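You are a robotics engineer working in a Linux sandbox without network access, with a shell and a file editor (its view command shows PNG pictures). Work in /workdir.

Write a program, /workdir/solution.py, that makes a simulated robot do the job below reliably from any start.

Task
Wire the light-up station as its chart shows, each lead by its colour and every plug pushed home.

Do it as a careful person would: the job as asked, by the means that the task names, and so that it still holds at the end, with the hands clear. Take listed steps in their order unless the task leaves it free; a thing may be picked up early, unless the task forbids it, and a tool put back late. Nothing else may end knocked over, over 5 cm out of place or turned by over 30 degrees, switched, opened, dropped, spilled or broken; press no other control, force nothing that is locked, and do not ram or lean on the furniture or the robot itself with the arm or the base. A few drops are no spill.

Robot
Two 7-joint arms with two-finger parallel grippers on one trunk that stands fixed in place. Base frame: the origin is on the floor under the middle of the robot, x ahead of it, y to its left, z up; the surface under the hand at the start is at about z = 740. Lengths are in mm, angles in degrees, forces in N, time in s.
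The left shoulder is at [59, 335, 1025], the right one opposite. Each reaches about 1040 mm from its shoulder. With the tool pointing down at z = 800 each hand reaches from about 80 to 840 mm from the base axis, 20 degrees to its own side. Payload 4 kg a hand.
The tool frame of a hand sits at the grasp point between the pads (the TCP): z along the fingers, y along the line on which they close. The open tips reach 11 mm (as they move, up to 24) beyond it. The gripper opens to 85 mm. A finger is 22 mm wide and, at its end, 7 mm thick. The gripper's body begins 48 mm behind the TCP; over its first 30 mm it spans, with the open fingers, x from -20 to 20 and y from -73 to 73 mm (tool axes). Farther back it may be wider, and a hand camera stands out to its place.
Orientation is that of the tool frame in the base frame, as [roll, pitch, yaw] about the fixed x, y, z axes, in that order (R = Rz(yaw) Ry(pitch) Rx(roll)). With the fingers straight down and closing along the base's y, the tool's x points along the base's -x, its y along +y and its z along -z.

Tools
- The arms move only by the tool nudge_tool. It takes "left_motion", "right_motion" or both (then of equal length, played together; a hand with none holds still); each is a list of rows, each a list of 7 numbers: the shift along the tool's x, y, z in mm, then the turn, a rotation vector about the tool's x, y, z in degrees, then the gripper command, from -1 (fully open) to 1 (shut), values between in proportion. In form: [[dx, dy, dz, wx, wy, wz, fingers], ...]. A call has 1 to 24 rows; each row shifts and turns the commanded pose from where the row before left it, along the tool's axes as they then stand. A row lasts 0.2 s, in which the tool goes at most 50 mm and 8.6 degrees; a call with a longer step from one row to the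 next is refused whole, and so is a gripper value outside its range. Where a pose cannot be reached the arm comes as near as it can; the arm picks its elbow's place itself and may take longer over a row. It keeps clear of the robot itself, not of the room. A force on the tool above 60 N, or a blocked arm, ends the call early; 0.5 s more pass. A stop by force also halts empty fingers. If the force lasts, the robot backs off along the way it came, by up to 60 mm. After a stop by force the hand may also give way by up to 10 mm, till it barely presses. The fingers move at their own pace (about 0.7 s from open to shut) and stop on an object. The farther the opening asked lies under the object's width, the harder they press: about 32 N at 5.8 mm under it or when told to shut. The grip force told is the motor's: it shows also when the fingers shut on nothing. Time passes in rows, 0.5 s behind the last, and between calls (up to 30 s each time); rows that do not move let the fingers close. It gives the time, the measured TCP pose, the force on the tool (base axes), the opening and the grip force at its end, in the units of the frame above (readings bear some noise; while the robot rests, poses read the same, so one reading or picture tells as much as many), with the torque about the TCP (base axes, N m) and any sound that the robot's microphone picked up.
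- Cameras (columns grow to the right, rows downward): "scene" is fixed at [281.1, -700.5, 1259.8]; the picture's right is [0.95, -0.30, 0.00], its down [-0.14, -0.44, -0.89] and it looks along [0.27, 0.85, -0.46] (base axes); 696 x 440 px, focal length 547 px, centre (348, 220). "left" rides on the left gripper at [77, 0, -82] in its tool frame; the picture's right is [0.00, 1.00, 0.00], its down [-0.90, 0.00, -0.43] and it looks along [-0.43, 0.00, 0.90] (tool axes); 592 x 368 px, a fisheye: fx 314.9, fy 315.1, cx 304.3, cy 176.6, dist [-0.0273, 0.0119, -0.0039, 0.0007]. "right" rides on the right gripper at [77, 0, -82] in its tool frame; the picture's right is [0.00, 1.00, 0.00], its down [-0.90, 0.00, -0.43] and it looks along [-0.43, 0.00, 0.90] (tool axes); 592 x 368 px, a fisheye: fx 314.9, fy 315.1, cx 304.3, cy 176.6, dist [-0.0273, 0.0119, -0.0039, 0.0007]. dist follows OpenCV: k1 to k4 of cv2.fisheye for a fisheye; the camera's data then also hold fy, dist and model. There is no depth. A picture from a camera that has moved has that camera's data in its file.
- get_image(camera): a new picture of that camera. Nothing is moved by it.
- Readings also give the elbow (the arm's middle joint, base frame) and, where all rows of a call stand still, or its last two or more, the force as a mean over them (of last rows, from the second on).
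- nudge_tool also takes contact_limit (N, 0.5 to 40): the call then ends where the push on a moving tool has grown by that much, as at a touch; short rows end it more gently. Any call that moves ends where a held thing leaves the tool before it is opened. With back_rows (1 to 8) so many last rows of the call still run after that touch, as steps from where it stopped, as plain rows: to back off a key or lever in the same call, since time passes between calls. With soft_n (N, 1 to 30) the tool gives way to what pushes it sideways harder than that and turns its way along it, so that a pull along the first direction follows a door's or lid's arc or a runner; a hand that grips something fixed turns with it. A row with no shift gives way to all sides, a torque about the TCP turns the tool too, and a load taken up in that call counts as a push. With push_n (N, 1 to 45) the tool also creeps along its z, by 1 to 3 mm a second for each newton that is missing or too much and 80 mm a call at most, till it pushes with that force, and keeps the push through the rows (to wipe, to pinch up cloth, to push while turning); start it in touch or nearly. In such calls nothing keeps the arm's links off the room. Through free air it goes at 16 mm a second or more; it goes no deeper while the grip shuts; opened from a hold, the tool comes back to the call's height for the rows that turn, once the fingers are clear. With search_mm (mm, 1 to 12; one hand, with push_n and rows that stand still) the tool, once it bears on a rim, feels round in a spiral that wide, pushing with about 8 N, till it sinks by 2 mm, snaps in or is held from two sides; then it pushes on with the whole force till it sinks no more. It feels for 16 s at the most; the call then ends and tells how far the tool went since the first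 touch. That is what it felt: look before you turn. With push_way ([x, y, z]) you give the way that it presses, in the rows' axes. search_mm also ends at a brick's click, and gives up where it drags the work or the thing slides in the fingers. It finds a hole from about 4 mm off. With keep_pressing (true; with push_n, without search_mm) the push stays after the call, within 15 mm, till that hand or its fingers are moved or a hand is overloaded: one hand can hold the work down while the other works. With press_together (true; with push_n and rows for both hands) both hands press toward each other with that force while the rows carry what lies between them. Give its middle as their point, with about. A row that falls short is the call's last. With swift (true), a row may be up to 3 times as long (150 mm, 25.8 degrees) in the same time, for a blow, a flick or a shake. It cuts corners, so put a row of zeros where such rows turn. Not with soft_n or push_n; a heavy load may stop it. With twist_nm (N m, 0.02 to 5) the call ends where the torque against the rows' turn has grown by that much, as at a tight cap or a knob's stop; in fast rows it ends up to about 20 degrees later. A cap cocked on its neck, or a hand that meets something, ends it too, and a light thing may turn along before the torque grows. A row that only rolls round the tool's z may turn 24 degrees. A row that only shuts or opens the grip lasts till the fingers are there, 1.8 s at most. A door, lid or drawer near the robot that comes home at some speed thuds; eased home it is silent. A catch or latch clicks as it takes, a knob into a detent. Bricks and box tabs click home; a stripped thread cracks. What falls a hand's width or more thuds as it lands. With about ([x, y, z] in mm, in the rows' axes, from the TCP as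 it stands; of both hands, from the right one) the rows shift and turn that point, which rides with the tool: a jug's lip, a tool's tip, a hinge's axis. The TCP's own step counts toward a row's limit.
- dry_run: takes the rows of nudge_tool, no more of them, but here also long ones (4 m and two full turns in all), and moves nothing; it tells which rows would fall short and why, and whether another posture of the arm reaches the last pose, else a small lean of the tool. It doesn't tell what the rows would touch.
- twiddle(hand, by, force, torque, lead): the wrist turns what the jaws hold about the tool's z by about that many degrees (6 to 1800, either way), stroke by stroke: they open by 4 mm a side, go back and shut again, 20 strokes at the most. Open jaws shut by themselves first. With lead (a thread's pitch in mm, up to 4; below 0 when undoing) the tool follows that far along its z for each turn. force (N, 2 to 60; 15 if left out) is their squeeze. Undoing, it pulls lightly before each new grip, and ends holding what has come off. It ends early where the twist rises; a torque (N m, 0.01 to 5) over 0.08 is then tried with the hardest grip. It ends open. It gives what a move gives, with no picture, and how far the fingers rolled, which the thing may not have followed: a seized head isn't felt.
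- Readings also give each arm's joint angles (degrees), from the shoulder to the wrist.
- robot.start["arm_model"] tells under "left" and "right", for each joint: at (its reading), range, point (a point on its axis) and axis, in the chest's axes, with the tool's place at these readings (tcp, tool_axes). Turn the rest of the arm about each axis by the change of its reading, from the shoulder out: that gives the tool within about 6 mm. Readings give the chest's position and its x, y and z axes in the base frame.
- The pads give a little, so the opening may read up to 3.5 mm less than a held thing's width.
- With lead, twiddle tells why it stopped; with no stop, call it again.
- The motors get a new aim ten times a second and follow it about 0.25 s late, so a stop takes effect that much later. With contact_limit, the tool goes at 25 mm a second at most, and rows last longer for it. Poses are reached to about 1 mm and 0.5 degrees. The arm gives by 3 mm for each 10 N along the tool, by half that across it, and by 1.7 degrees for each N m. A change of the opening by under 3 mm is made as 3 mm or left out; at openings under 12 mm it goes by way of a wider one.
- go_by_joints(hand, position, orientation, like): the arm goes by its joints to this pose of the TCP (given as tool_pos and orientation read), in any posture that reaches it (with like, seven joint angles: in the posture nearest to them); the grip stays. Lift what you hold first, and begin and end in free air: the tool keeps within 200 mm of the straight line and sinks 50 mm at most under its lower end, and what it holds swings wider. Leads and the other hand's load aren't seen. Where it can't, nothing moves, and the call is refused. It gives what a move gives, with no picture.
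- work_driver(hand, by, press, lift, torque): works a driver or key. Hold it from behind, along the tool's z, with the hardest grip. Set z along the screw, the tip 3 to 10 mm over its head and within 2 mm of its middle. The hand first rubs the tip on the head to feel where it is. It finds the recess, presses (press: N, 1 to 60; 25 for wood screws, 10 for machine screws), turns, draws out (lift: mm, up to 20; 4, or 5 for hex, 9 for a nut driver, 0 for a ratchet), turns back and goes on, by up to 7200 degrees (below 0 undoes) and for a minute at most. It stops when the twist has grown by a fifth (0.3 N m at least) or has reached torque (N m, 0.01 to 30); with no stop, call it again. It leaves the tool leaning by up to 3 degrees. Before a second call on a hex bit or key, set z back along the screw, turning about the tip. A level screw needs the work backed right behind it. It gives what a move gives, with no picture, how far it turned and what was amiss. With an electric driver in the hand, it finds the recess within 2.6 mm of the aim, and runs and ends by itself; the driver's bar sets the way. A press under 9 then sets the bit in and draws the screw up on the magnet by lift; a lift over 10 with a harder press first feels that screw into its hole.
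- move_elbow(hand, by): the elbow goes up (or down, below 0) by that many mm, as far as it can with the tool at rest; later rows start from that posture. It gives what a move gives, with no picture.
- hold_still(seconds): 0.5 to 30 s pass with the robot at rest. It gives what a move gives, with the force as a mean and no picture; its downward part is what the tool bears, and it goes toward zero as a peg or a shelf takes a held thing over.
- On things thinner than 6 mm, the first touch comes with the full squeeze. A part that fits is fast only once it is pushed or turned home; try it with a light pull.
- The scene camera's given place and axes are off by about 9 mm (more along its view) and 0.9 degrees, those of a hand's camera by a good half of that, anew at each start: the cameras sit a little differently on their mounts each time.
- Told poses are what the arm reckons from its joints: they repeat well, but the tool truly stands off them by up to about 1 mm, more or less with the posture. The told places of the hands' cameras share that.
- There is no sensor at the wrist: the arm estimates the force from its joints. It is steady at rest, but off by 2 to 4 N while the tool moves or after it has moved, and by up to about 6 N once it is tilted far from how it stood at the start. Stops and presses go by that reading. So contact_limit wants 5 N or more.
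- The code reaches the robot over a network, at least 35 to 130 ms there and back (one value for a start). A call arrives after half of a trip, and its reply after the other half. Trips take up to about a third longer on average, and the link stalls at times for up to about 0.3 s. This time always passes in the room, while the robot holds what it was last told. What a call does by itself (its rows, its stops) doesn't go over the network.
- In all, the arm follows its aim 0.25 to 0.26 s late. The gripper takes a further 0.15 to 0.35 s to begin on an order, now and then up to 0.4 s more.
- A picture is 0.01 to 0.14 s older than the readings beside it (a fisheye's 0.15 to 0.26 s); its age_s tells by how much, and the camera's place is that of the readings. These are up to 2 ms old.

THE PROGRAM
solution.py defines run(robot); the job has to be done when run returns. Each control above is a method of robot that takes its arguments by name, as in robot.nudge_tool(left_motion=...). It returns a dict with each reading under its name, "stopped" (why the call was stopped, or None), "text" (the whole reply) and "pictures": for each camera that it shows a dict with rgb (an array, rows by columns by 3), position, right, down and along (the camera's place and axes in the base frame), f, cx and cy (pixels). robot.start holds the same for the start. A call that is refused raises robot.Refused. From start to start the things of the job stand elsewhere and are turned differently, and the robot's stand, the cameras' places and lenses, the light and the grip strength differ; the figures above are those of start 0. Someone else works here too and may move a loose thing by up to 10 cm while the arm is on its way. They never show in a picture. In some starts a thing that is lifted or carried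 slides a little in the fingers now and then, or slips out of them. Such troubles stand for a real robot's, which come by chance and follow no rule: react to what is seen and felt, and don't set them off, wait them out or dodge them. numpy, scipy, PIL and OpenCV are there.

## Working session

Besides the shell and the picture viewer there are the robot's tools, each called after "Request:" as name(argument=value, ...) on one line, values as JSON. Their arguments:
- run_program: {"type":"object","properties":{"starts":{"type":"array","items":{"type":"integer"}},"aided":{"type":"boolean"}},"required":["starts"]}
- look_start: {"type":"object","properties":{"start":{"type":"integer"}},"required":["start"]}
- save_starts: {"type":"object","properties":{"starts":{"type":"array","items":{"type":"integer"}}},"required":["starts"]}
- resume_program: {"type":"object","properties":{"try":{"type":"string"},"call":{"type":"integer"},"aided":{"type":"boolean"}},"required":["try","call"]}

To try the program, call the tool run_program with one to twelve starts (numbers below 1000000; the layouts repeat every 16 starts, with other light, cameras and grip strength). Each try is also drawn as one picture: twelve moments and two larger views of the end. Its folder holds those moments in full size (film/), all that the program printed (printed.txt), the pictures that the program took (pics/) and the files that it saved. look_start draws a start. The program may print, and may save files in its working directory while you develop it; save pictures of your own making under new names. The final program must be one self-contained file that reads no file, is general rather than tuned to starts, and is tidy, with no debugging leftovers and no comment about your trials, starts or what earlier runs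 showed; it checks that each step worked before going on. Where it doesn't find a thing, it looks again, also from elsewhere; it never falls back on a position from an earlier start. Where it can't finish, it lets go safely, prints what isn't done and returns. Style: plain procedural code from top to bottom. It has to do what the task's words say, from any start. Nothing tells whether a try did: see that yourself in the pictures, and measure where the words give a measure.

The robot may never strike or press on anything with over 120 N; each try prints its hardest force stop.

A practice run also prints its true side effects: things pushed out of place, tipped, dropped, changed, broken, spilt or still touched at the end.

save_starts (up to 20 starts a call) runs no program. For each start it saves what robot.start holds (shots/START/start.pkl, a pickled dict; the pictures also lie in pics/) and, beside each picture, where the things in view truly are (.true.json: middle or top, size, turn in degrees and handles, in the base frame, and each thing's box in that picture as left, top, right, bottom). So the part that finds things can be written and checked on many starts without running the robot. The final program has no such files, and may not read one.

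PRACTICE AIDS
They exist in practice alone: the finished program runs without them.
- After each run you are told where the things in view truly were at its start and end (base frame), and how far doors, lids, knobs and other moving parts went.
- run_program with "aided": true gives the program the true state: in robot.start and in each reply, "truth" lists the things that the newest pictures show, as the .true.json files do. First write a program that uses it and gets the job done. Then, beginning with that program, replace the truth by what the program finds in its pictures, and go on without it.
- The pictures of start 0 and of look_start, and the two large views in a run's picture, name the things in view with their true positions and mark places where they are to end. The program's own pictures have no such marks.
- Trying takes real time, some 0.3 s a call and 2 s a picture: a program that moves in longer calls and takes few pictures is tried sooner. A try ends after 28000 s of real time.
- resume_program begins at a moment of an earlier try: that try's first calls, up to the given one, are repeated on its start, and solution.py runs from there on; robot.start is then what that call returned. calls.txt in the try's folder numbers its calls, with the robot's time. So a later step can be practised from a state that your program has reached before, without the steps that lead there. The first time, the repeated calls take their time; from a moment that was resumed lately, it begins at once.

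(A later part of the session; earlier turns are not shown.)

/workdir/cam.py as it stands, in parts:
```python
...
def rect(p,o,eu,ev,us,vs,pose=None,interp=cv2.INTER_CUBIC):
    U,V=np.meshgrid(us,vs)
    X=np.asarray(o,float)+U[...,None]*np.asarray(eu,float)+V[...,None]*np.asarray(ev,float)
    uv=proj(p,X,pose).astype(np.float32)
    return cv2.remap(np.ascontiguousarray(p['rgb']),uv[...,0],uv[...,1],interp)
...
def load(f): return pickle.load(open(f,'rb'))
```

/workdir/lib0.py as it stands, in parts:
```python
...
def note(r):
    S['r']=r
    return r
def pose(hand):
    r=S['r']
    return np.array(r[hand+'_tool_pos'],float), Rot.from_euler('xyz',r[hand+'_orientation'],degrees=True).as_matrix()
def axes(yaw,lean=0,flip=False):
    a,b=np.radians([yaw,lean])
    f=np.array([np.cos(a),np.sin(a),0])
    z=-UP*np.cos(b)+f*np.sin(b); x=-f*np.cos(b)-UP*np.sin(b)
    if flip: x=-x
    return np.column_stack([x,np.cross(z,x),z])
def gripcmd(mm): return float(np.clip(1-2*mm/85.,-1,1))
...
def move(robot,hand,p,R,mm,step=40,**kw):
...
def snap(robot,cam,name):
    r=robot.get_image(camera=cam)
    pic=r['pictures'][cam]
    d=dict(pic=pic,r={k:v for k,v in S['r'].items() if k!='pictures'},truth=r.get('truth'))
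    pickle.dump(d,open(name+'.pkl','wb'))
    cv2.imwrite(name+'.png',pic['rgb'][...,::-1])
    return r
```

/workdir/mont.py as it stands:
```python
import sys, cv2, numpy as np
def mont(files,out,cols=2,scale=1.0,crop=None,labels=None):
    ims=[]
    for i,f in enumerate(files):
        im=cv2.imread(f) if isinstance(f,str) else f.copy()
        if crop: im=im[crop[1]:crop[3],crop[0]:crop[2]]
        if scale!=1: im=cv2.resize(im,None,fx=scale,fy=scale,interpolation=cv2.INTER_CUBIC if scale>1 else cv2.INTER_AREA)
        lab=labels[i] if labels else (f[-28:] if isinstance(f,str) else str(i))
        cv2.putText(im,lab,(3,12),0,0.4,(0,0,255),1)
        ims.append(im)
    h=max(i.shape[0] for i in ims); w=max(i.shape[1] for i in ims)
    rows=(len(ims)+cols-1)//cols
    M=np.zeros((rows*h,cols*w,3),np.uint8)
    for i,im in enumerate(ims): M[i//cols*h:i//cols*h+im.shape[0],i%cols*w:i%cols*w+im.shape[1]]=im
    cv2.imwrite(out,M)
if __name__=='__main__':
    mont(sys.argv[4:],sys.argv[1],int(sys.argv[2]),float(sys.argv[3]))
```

View /workdir/v/a.png

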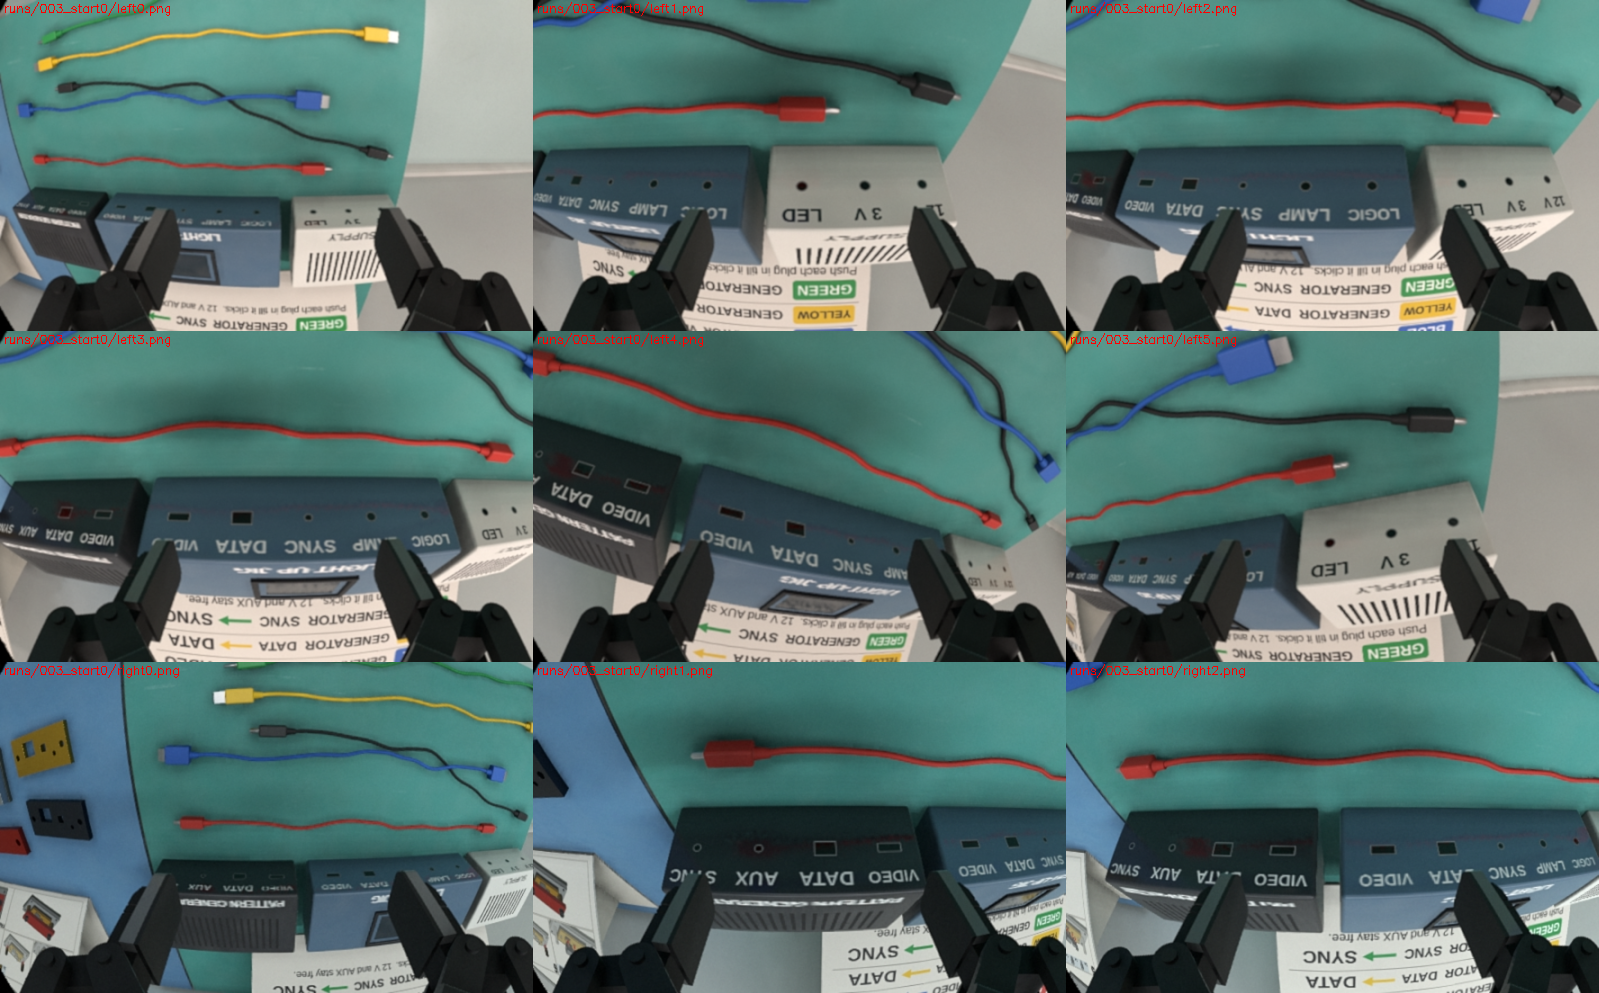

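```bash
cd /workdir && python3 - <<'E'
from cam import *
from mont import mont
ims=[]
for s in range(16):
    d=load(f'shots/{s}/start.pkl'); p=d['pictures']['scene']
    im=rect(p,[0,0,744],[0,-1,0],[-1,0,0],np.arange(-420,420,1.6),np.arange(-760,-340,1.6))
    ims.append(im[...,::-1].copy())
mont(ims,'v/b.png',3,1.0)
E
```

```text
(no output)
```

View /workdir/v/b.png

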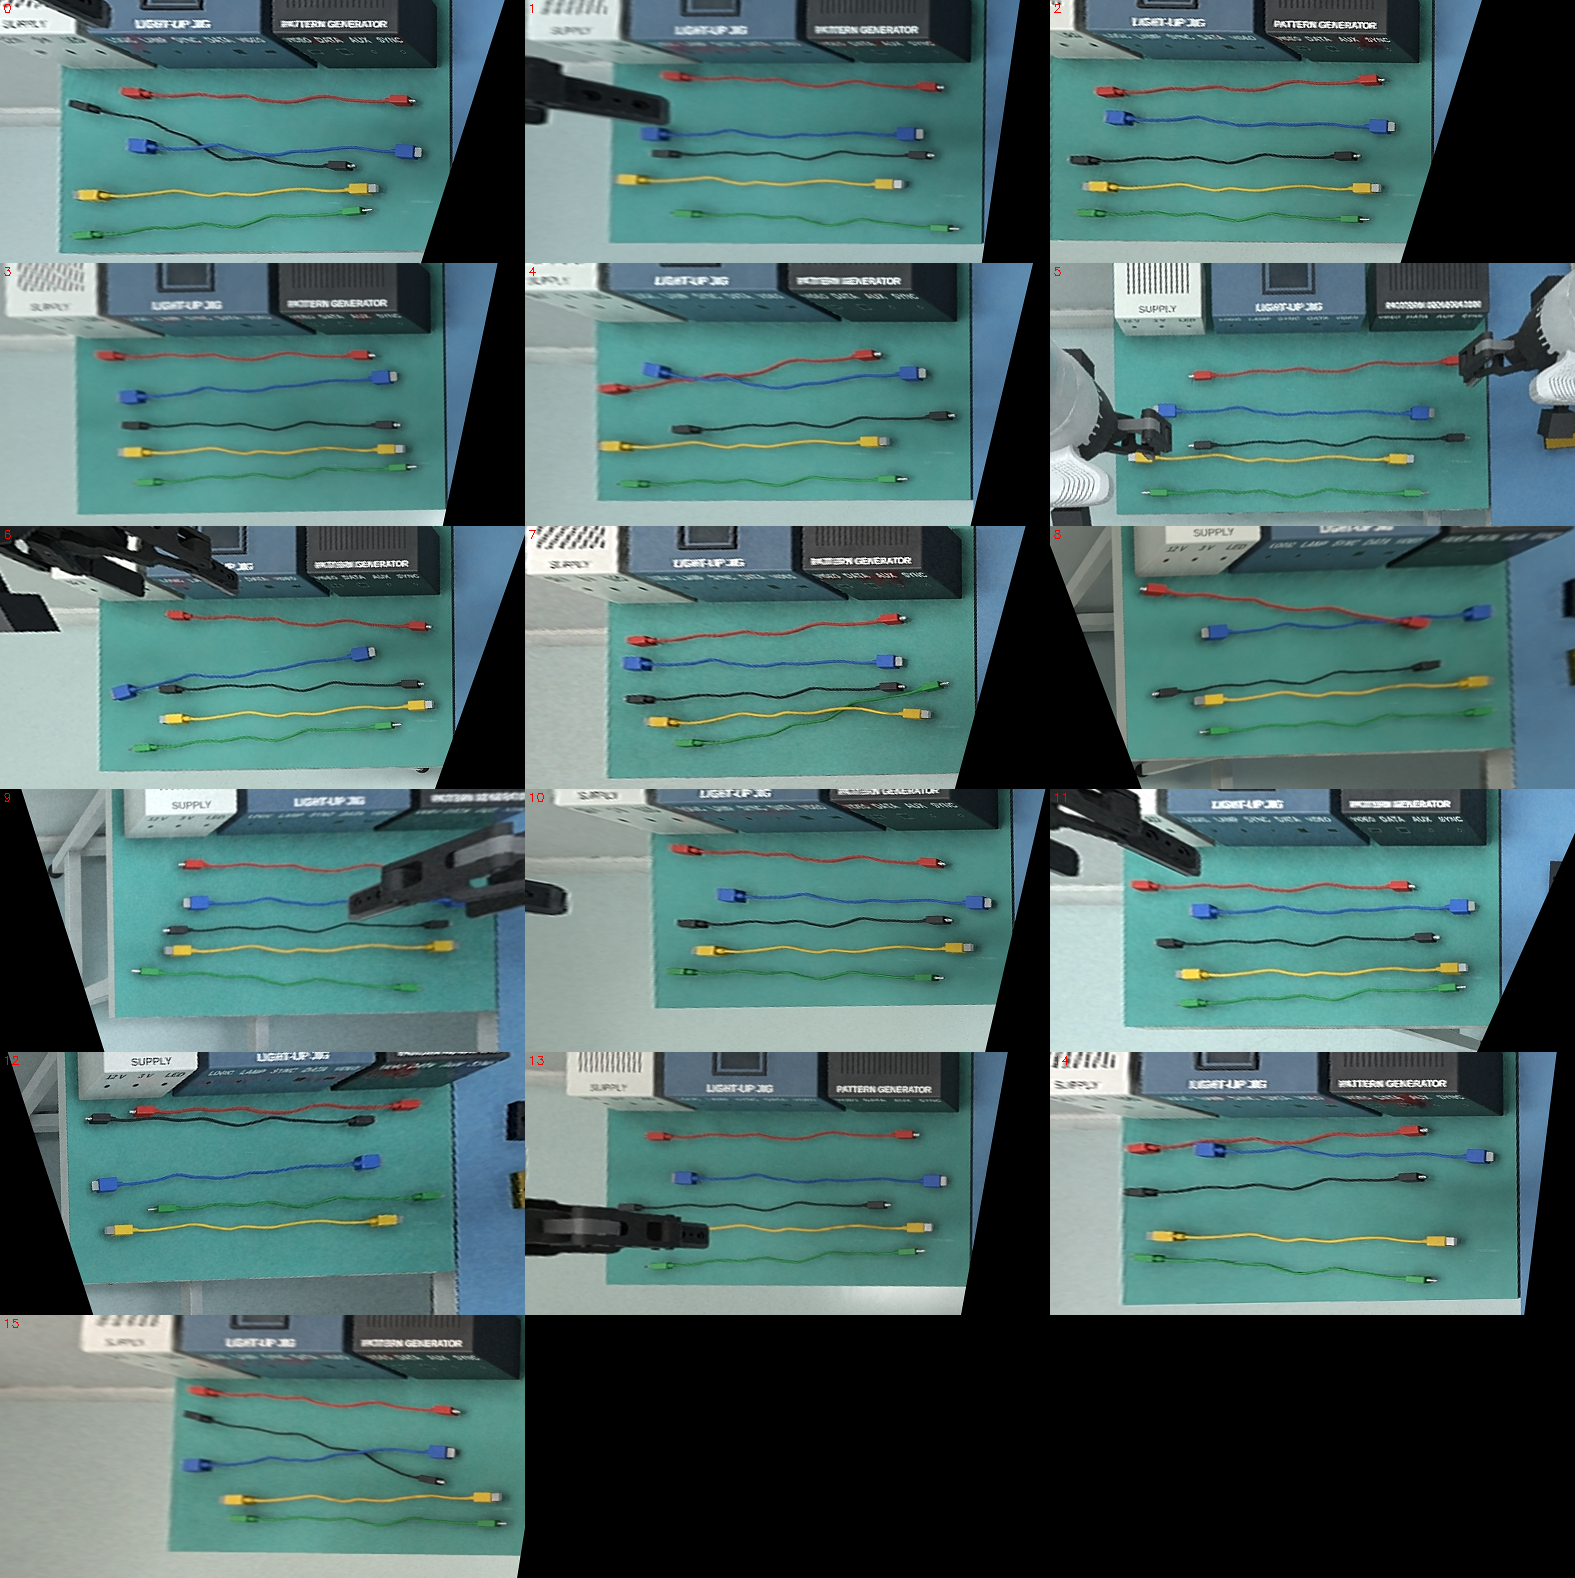

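```bash
cd /workdir && python3 - <<'E'
from cam import *
for s in (0,15):
    d=load(f'shots/{s}/start.pkl')
    for h in ('left','right'):
        m=d['arm_model'][h]
        print(s,h,m if s==0 else d[h+'_joint angles'])
for s in range(16):
    d=load(f'shots/{s}/start.pkl')
    print(s,d['left_tool_pos'],d['left_orientation'],d['left_joint angles'],d['right_tool_pos'],d['right_orientation'],d['right_joint angles'])
E
head -30 runs/003_start0/log.txt
```

```text
0 left {'at': [-8.51, 21.67, -50.0, 84.43, 16.67, 81.56, 138.1], 'range': [[-175.0, 175.0], [-126.0, 126.0], [-175.0, 175.0], [2.0, 145.0], [-175.0, 175.0], [-117.0, 117.0], [-175.0, 175.0]], 'point': [[60.0, 330.0, -128.4], [59.2, 335.3, 0.0], [135.1, 353.1, 195.5], [208.1, 359.9, 392.8], [357.6, 217.4, 364.2], [435.5, 147.3, 348.7], [435.6, 147.2, 181.2]], 'axis': [[0.0, 0.0, -1.0], [-0.1479, 0.989, 0.0], [0.3653, 0.0546, 0.9293], [0.609, 0.741, -0.2829], [0.7362, -0.6608, -0.1462], [0.6681, 0.7441, 0.0009], [0.0011, 0.0002, -1.0]], 'slides': [False, False, False, False, False, False, False], 'tcp': [435.7, 147.2, 39.2], 'tool_axes': [[-1.0, 0.0003, -0.0011], [0.0003, 1.0, 0.0002], [0.0011, 0.0002, -1.0]]}
0 right {'at': [-12.08, 32.28, -49.98, 81.3, 24.74, 77.75, 141.27], 'range': [[-175.0, 175.0], [-126.0, 126.0], [-175.0, 175.0], [2.0, 145.0], [-175.0, 175.0], [-117.0, 117.0], [-175.0, 175.0]], 'point': [[60.0, -330.0, -128.4], [58.9, -335.3, 0.0], [167.4, -365.0, 177.9], [274.1, -383.6, 358.3], [430.0, -251.4, 316.8], [510.7, -186.6, 294.4], [510.6, -186.4, 127.0]], 'axis': [[0.0, 0.0, 1.0], [0.2092, 0.9779, 0.0], [-0.5223, 0.1118, -0.8454], [-0.4985, 0.7643, 0.409], [-0.7629, -0.6109, 0.2116], [-0.625, 0.7806, 0.0001], [-0.0004, -0.0004, 1.0]], 'slides': [False, False, False, False, False, False, False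], 'tcp': [510.7, -186.3, -15.1], 'tool_axes': [[-1.0, 0.0009, -0.0004], [0.0009, 1.0, 0.0004], [0.0004, 0.0004, -1.0]]}
15 left [-4.0, 21.9, -44.5, 85.7, 15.5, 78.7, 138.4]
15 right [128.2, -28.2, 79.8, 91.5, 27.7, 93.4, 132.1]
0 [435.7, 147.2, 1064.0] [180.0, 0.1, -180.0] [-8.5, 21.7, -50.0, 84.4, 16.7, 81.6, 138.1] [510.7, -186.3, 1009.9] [-180.0, 0.0, -180.0] [-12.1, 32.3, -50.0, 81.3, 24.7, 77.8, 141.3]
1 [496.9, 219.8, 1051.8] [-180.0, 0.0, 180.0] [-7.9, 23.2, -33.3, 80.3, 12.6, 80.3, 154.6] [492.7, -229.7, 1009.1] [180.0, 0.1, -180.0] [-24.8, 32.9, -62.1, 87.0, 29.4, 77.9, 140.1]
2 [444.5, 313.0, 1101.3] [-179.9, 0.1, -179.9] [-49.0, 32.7, -89.0, 83.9, 32.8, 94.5, 143.1] [451.5, -88.3, 1105.2] [-180.0, 0.0, 180.0] [17.2, 21.9, -22.8, 70.1, 8.3, 89.5, 141.4]
3 [475.9, 262.3, 1056.6] [180.0, 0.0, -179.9] [-24.1, 22.2, -48.7, 84.8, 16.8, 80.5, 154.7] [432.0, -157.2, 1105.9] [180.0, 0.0, -180.0] [0.1, 16.2, -34.0, 79.3, 9.0, 87.2, 146.5]
4 [421.6, 183.0, 1081.4] [180.0, 0.0, 180.0] [-1.7, 13.1, -30.3, 86.9, 6.7, 81.7, 151.2] [504.2, -200.6, 1040.1] [-180.0, 0.0, 180.0] [-13.7, 29.2, -49.2, 79.2, 21.9, 81.4, 144.9]
5 [402.2, 222.1, 1099.3] [-179.9, 0.1, -180.0] [-40.1, 26.7, -87.8, 88.4, 26.7, 90.3, 132.8] [497.2, -220.3, 1015.3] [-180.0, 0.1, 180.0] [-22.6, 32.9, -61.1, 85.0, 29.0, 79.1, 139.9]
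6 [494.9, 223.9, 1063.2] [180.0, -0.1, -179.9] [-24.6, 32.9, -67.5, 78.5, 30.1, 88.0, 139.6] [513.0, -179.1, 1040.7] [-179.9, 0.0, -180.0] [-8.4, 30.3, -45.8, 76.2, 21.4, 82.3, 143.8]
7 [433.9, 152.6, 1070.0] [180.0, 0.0, -179.9] [-3.8, 18.7, -40.7, 84.3, 12.2, 81.5, 142.8] [406.6, -215.0, 1085.4] [-180.0, 0.0, -180.0] [-35.3, 20.3, -73.9, 89.7, 19.5, 84.7, 140.6]
8 [511.7, 183.0, 1029.6] [-179.9, 0.0, -179.9] [-7.0, 29.1, -41.2, 78.3, 19.0, 79.5, 146.0] [429.9, -162.0, 1080.8] [-180.0, -0.1, 179.9] [-10.0, 18.9, -48.0, 83.8, 14.0, 83.6, 141.8]
9 [427.8, 168.9, 1095.1] [180.0, 0.0, -179.9] [4.4, 13.9, -25.0, 82.9, 5.8, 84.5, 150.5] [480.1, -254.8, 1017.9] [-179.9, 0.1, -180.0] [-32.1, 33.2, -69.5, 89.1, 31.6, 79.8, 140.0]
10 [446.6, 109.7, 1044.1] [180.0, 0.0, -179.9] [13.2, 21.1, -23.9, 82.7, 8.6, 78.0, 142.5] [495.5, -224.4, 1007.4] [179.9, 0.0, 180.0] [-20.7, 30.5, -54.7, 86.6, 25.2, 75.9, 143.6]
11 [435.9, 146.4, 1048.0] [-179.9, 0.1, -179.9] [-4.3, 20.5, -42.7, 86.8, 14.0, 78.1, 140.4] [422.1, -184.1, 1065.4] [179.9, 0.0, 179.9] [-14.0, 16.6, -47.5, 89.1, 12.3, 79.7, 145.5]
12 [437.9, 140.4, 1106.4] [-180.0, 0.1, 179.9] [1.5, 18.4, -36.2, 77.0, 10.8, 88.0, 143.4] [415.4, -196.0, 1075.5] [-180.0, 0.0, -179.9] [-24.2, 18.1, -60.3, 89.0, 15.8, 82.1, 143.0]
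13 [502.9, 206.7, 1034.9] [-180.0, 0.0, 180.0] [-8.8, 26.0, -38.1, 80.8, 16.0, 78.6, 150.4] [433.8, -154.1, 1101.7] [-180.0, 0.1, -180.0] [-0.3, 16.8, -35.3, 79.6, 9.7, 86.5, 145.5]
14 [445.6, 114.0, 1073.8] [-180.0, 0.0, -179.9] [9.9, 20.5, -28.3, 78.8, 9.7, 83.1, 142.0] [484.0, -247.0, 1043.6] [180.0, 0.1, -180.0] [-31.0, 33.5, -71.7, 84.5, 31.8, 84.6, 139.4]
15 [438.4, 138.3, 1047.6] [-180.0, 0.0, 180.0] [-4.0, 21.9, -44.5, 85.7, 15.5, 78.7, 138.4] [393.9, -237.9, 1111.4] [179.9, 0.1, 180.0] [128.2, -28.2, 79.8, 91.5, 27.7, 93.4, 132.1]
left to [ 420  330 1000] at [ 420.1  330.4 1000.2] rot err [-0.2  0.  -0. ] [-33.3, 13.8, -40.4, 103.3, 9.5, 66.3, 139.9] [2.0, -0.3, -0.8] 85.2 [] 0.92
right to [ 420 -330 1000] at [ 419.8 -330.2  999.6] rot err [ 0.1  0.3 -0.2] [-37.9, 14.9, -46.7, 103.5, 11.9, 66.3, 137.2] [0.9, 1.6, -1.0] 85.2 [] 0.93
left to [540 130 960] at [540.9 130.3 959.4] rot err [-0.  -0.3  0.1] [-0.5, 39.4, -42.5, 76.5, 26.3, 74.3, 137.3] [2.0, 2.4, 0.6] 85.2 [] 1.26
left to [600 180 835] at [600.1 179.2 835. ] rot err [0.05 0.   0.09] [10.4, 36.8, -15.6, 111.3, 79.5, 19.8, 85.4] [2.2, 0.5, 0.9] 85.2 [] 1.18
left to [600  90 835] at [599.8  90.  834.8] rot err [ 0.05 -0.1  -0.26] [18.8, 40.8, -19.7, 103.3, 72.0, 29.2, 86.5] [1.3, 2.0, -0.5] 85.2 [] 0.7
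left to [600   0 835] at [6.000e+02 2.000e-01 8.348e+02] rot err [ 0.2  -0.    0.17] [26.8, 46.2, -22.7, 91.8, 66.0, 38.7, 88.1] [0.8, 1.0, -1.2] 85.2 [] 0.69
left to [600 -40 835] at [600.5 -39.8 835.7] rot err [-0.04  0.1  -0.09] [34.3, 54.6, -22.8, 69.2, 50.2, 60.7, 81.6] [1.2, 0.6, -0.8] 85.2 [] 0.88
left to [600 200 835] at [599.5 199.9 834.3] rot err [-0.27  0.3   0.09] [-16.9, 46.2, -47.7, 103.1, 63.5, 35.9, 129.0] [1.4, 1.5, 0.8] 85.2 [] 1.27
left to [620 120 840] at [619.9 119.7 840. ] rot err [ 0.3 -0.2 -0. ] [9.2, 51.0, -34.8, 78.4, 47.8, 60.1, 87.1] [1.7, 0.3, -1.9] 85.2 [] 1.07
left to [640 100 860] at [639.9  99.5 859.3] rot err [ 0.1  0.  -0. ] [3.4, 60.4, -48.4, 58.1, 42.0, 76.9, 135.9] [2.3, 0.1, 0.0] 85.2 [] 0.88
left to [570 100 810] at [570.4 100.2 810.8] rot err [0.1 0.2 0. ] [23.1, 40.4, -14.1, 110.4, 83.9, 24.7, 70.8] [3.6, 1.0, -0.2] 85.2 [] 1.09
left to [550 200 900] at [550.5 201.  899.8] rot err [ 0.2 -0.1 -0.1] [-0.4, 37.2, -24.9, 85.8, 16.8, 60.8, 61.9] [1.5, 0.2, -1.7] 85.2 [] 1.56
left to [ 420  330 1000] at [ 419.4  329.6 1000. ] rot err [-0.2  0.5 -0.2] [-40.7, 15.6, -50.8, 103.6, 13.3, 66.4, 135.9] [2.0, 1.6, -0.6] 85.2 [] 1.2
right to [ 540 -130  960] at [ 539.5 -129.4  959.2] rot err [-0.2 -0.  -0. ] [-2.3, 40.4, -46.7, 77.0, 29.4, 75.0, 135.0] [-1.0, -0.7, 0.0] 85.2 [] 1.13
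right to [ 600 -180  835] at [ 600.  -179.5  835.3] rot err [ 0.25 -0.3   0.09] [5.0, 38.0, -23.0, 111.0, 82.1, 23.7, 85.0] [-0.8, -0.1, -0.8] 85.2 [] 1.08
right to [600 -90 835] at [599.5 -89.3 834.9] rot err [ 0.05 -0.3   0.09] [14.9, 42.0, -25.8, 103.0, 75.3, 32.7, 84.8] [-0.6, -0.5, 0.6] 85.2 [] 0.67
right to [600   0 835] at [ 6.004e+02 -4.000e-01  8.346e+02] rot err [-0.1  0.2 -0. ] [24.0, 47.3, -27.5, 92.0, 70.1, 41.3, 86.0] [0.5, -0.2, 0.5] 85.2 [] 0.7
right to [600  40 835] at [599.9  40.1 835.5] rot err [ 0.06  0.1  -0.09] [32.3, 55.5, -27.2, 69.2, 54.0, 62.6, 79.7] [-0.1, 0.4, -0.3] 85.2 [] 0.81
right to [ 600 -200  835] at [ 599.7 -199.1  836.1] rot err [-0.33 -0.   -0.09] [-19.1, 48.8, -53.4, 102.6, 68.0, 40.9, 125.9] [0.4, 0.2, 0.0] 85.2 [] 1.43
right to [ 620 -120  840] at [ 619.5 -121.2  840.2] rot err [-0.2  -0.2   0.39] [6.2, 52.6, -40.9, 78.6, 52.8, 62.7, 84.8] [1.7, 0.0, -0.8] 85.2 [] 1.63
right to [ 640 -100  860] at [640.1 -99.8 859.9] rot err [ 0.3  0.2 -0.1] [1.4, 62.1, -54.4, 58.6, 47.1, 78.4, 133.4] [1.1, 0.2, 0.1] 85.2 [] 0.84
right to [ 570 -100  810] at [ 569.6 -100.4  809.9] rot err [0.05 0.3  0.09] [16.0, 42.5, -24.8, 110.4, 88.5, 31.4, 69.1] [-0.4, -1.0, -1.1] 85.2 [] 1.08
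right to [ 550 -200  900] at [ 550.  -198.7  900. ] rot err [-0.2  0.4  0.1] [-3.9, 38.9, -32.2, 85.5, 22.5, 62.4, 56.9] [-0.2, 1.2, -0.1] 85.2 [] 1.99
right to [ 420 -330 1000] at [ 420.2 -331.   999.1] rot err [ 0.4  0.1 -0.1] [-46.9, 18.9, -60.0, 103.3, 17.4, 67.5, 131.5] [-1.3, -1.6, -0.7] 85.2 [] 1.4
```

```bash
cd /workdir && python3 mont.py v/a.png 3 0.9 runs/004_start0/{0a,0b,0c,0e,2c,4c}.png runs/004_start0/{2z,4z,8z}.png
```

```text
(no output)
```

View /workdir/v/a.png

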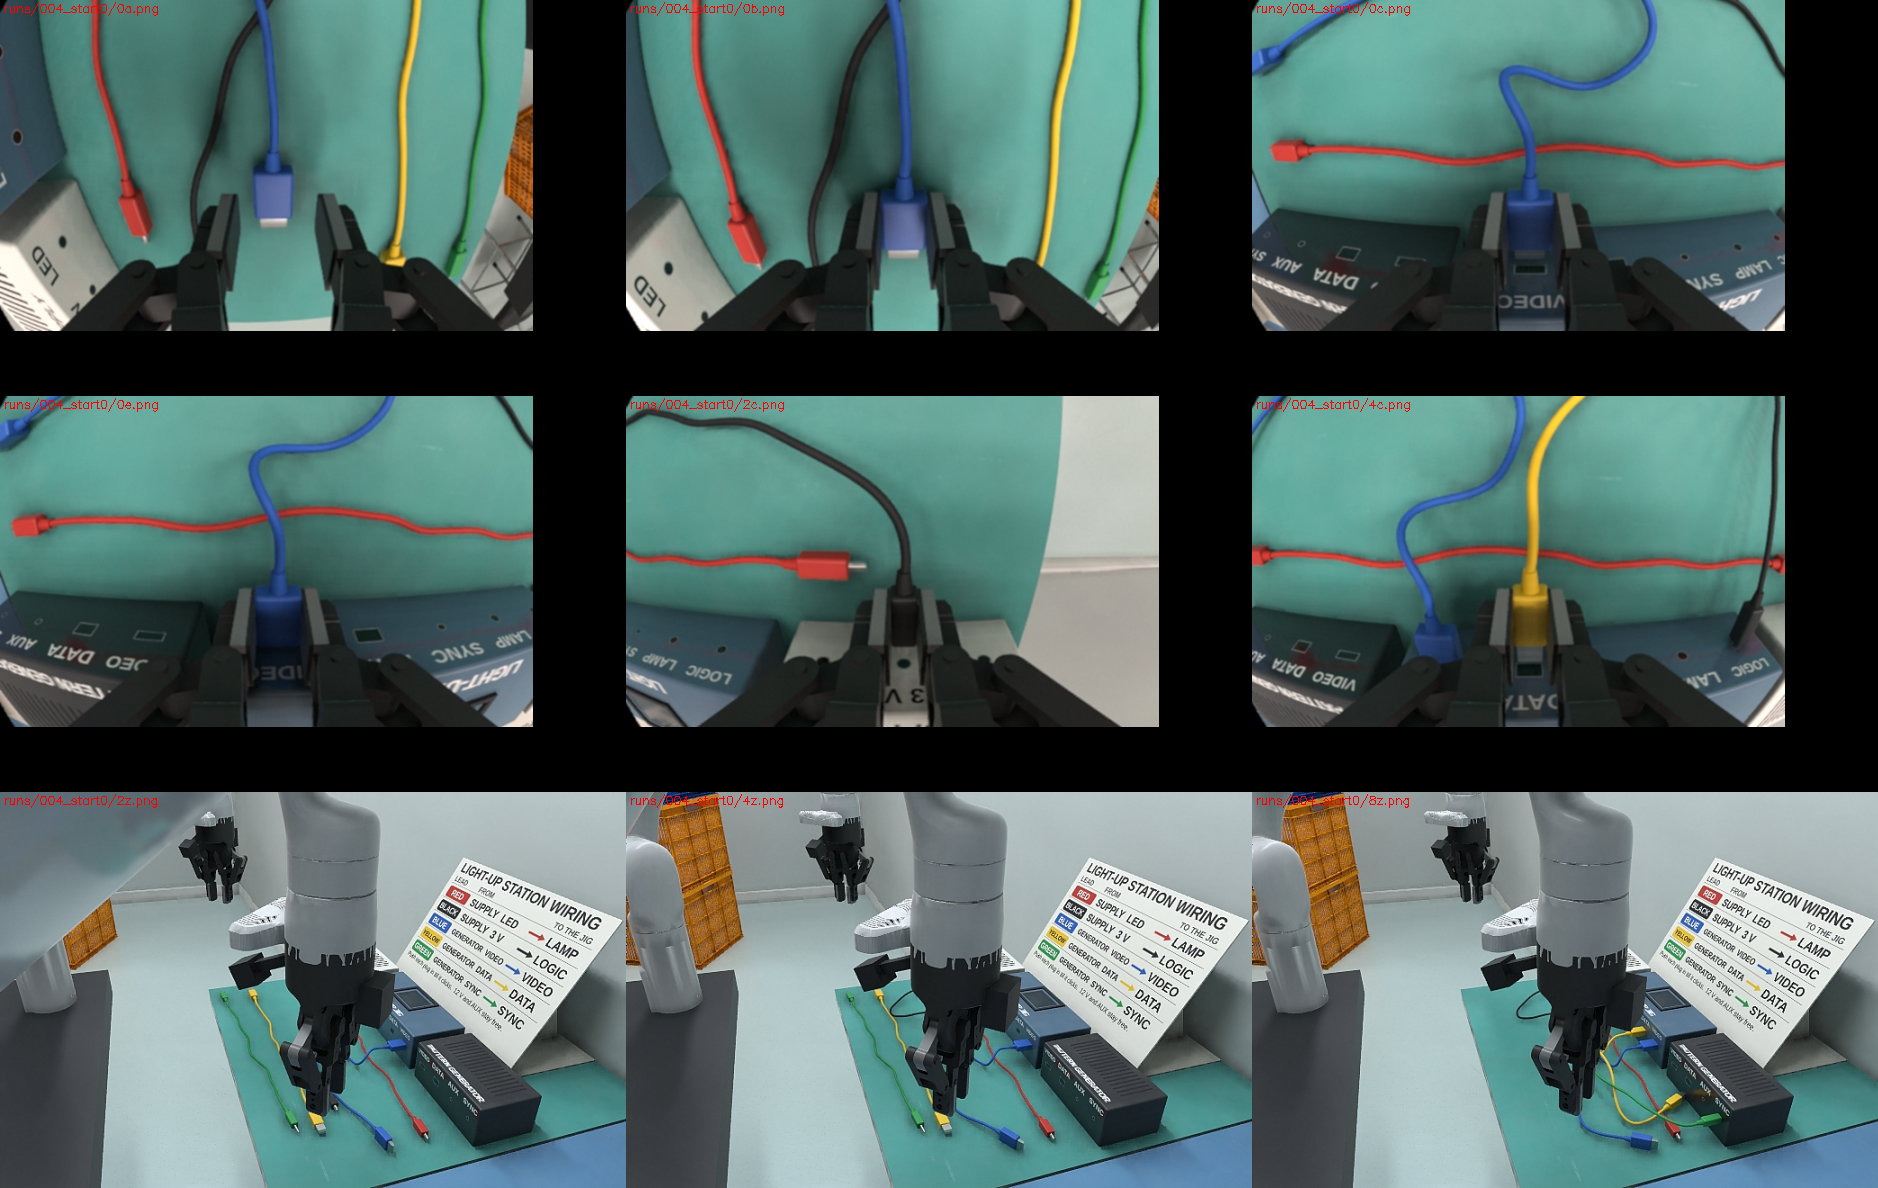

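```bash
cd /workdir && cat > lib1.py <<'E'
import io, contextlib
PL={'red':(12,12,10),'black':(12,12,10),'blue':(20,11,10),'yellow':(15,12,14),'green':(11,11,15)}
def brief(r,hand,tag=''):
    extra=[l for l in r['text'].splitlines() if not l.startswith(('left_','right_','chest','time_s','left joints','right joints'))]
    print('  ',tag,r['time_s'],r[hand+'_tool_pos'],r[hand+'_orientation'],'F',r[hand+'_wrist_force'],r[hand+'_opening'],r[hand+'_finger_force'],extra)
def mv(robot,hand,*a,**k):
    with contextlib.redirect_stdout(io.StringIO()): r=move(robot,hand,*a,**k)
    if r['stopped']: print('STOP',r['stopped'])
    return r
def unit(yaw): return np.array([np.cos(np.radians(yaw)),np.sin(np.radians(yaw)),0])
def ax(yaw,lean=0,roll=0,flip=False):
    return Rot.from_rotvec(unit(yaw)*np.radians(roll)).as_matrix()@axes(yaw,lean,flip)
def truth(robot,col,cams=('scene','left','right')):
    T=[]
    for c in cams:
        for t in robot.get_image(camera=c)['truth']:
            if t['name']==col+' plug' and all(t['centre']!=q['centre'] for q in T): T.append(t)
        if len(T)>1: break
    return sorted(T,key=lambda t:-t['centre'][1])
def show(t): return {k:v for k,v in t.items() if k in('name','centre','yaw','tilt','foot_top_z')}
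def grip(robot,hand,mm):
    return note(robot.nudge_tool(**{hand+'_motion':[[0,0,0,0,0,0,gripcmd(mm)]]}))
def body(t,col):
    w,h,L=PL[col]; yaw=(t['yaw']+90+180)%360-180
    return np.array(t['centre'],float)+unit(yaw)*(4-L/2),yaw
E
cat lib0.py lib1.py > solution.py && cat >> solution.py <<'E'
def run(robot):
    note(robot.start)
    for hand,s in (('left',1),('right',-1)):
        mv(robot,hand,[420,330*s,950],axes(45*s),85)
    for hand,s in (('left',1),('right',-1)):
        t=truth(robot,'red')[0 if s>0 else -1]; print(show(t))
        c,yaw=body(t,'red'); gap=660-c[0]
        tilt=float(np.clip((58-gap)*0.85,0,32))
        R=ax(yaw,0,-s*tilt); print('gap',gap,'tilt',tilt,R[:,2])
        o=19
        tipz=740.5+(o/2+7)*np.sin(np.radians(tilt))
        tip=c+R[:,2]*(tipz-c[2])/R[2,2]
        g=tip-R[:,2]*23.5
        mv(robot,hand,g+[0,0,90],R,o)
        mv(robot,hand,g+[0,0,20],R,o)
        brief(mv(robot,hand,g,R,o,contact_limit=6),hand,'down')
        snap(robot,hand,hand+'a'); snap(robot,'scene',hand+'as')
        brief(mv(robot,hand,g-[0,0,3],R,o,contact_limit=6),hand,'down2')
        brief(grip(robot,hand,0),hand,'shut')
        snap(robot,hand,hand+'b')
        p,_=pose(hand)
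        brief(mv(robot,hand,p+[-30,0,25],R,0),hand,'lift')
        snap(robot,hand,hand+'c')
        brief(mv(robot,hand,[590,p[1],790],ax(yaw),0),hand,'upright')
        snap(robot,hand,hand+'d')
        print([show(t) for t in truth(robot,'red')])
        brief(mv(robot,hand,[590,p[1],768],ax(yaw),0,contact_limit=6),hand,'down')
        grip(robot,hand,24)
        mv(robot,hand,[590,p[1],850],ax(yaw),24)
        mv(robot,hand,[420,330*s,950],axes(45*s),85)
        print([show(t) for t in truth(robot,'red')])
E
```

```text
(no output)
```

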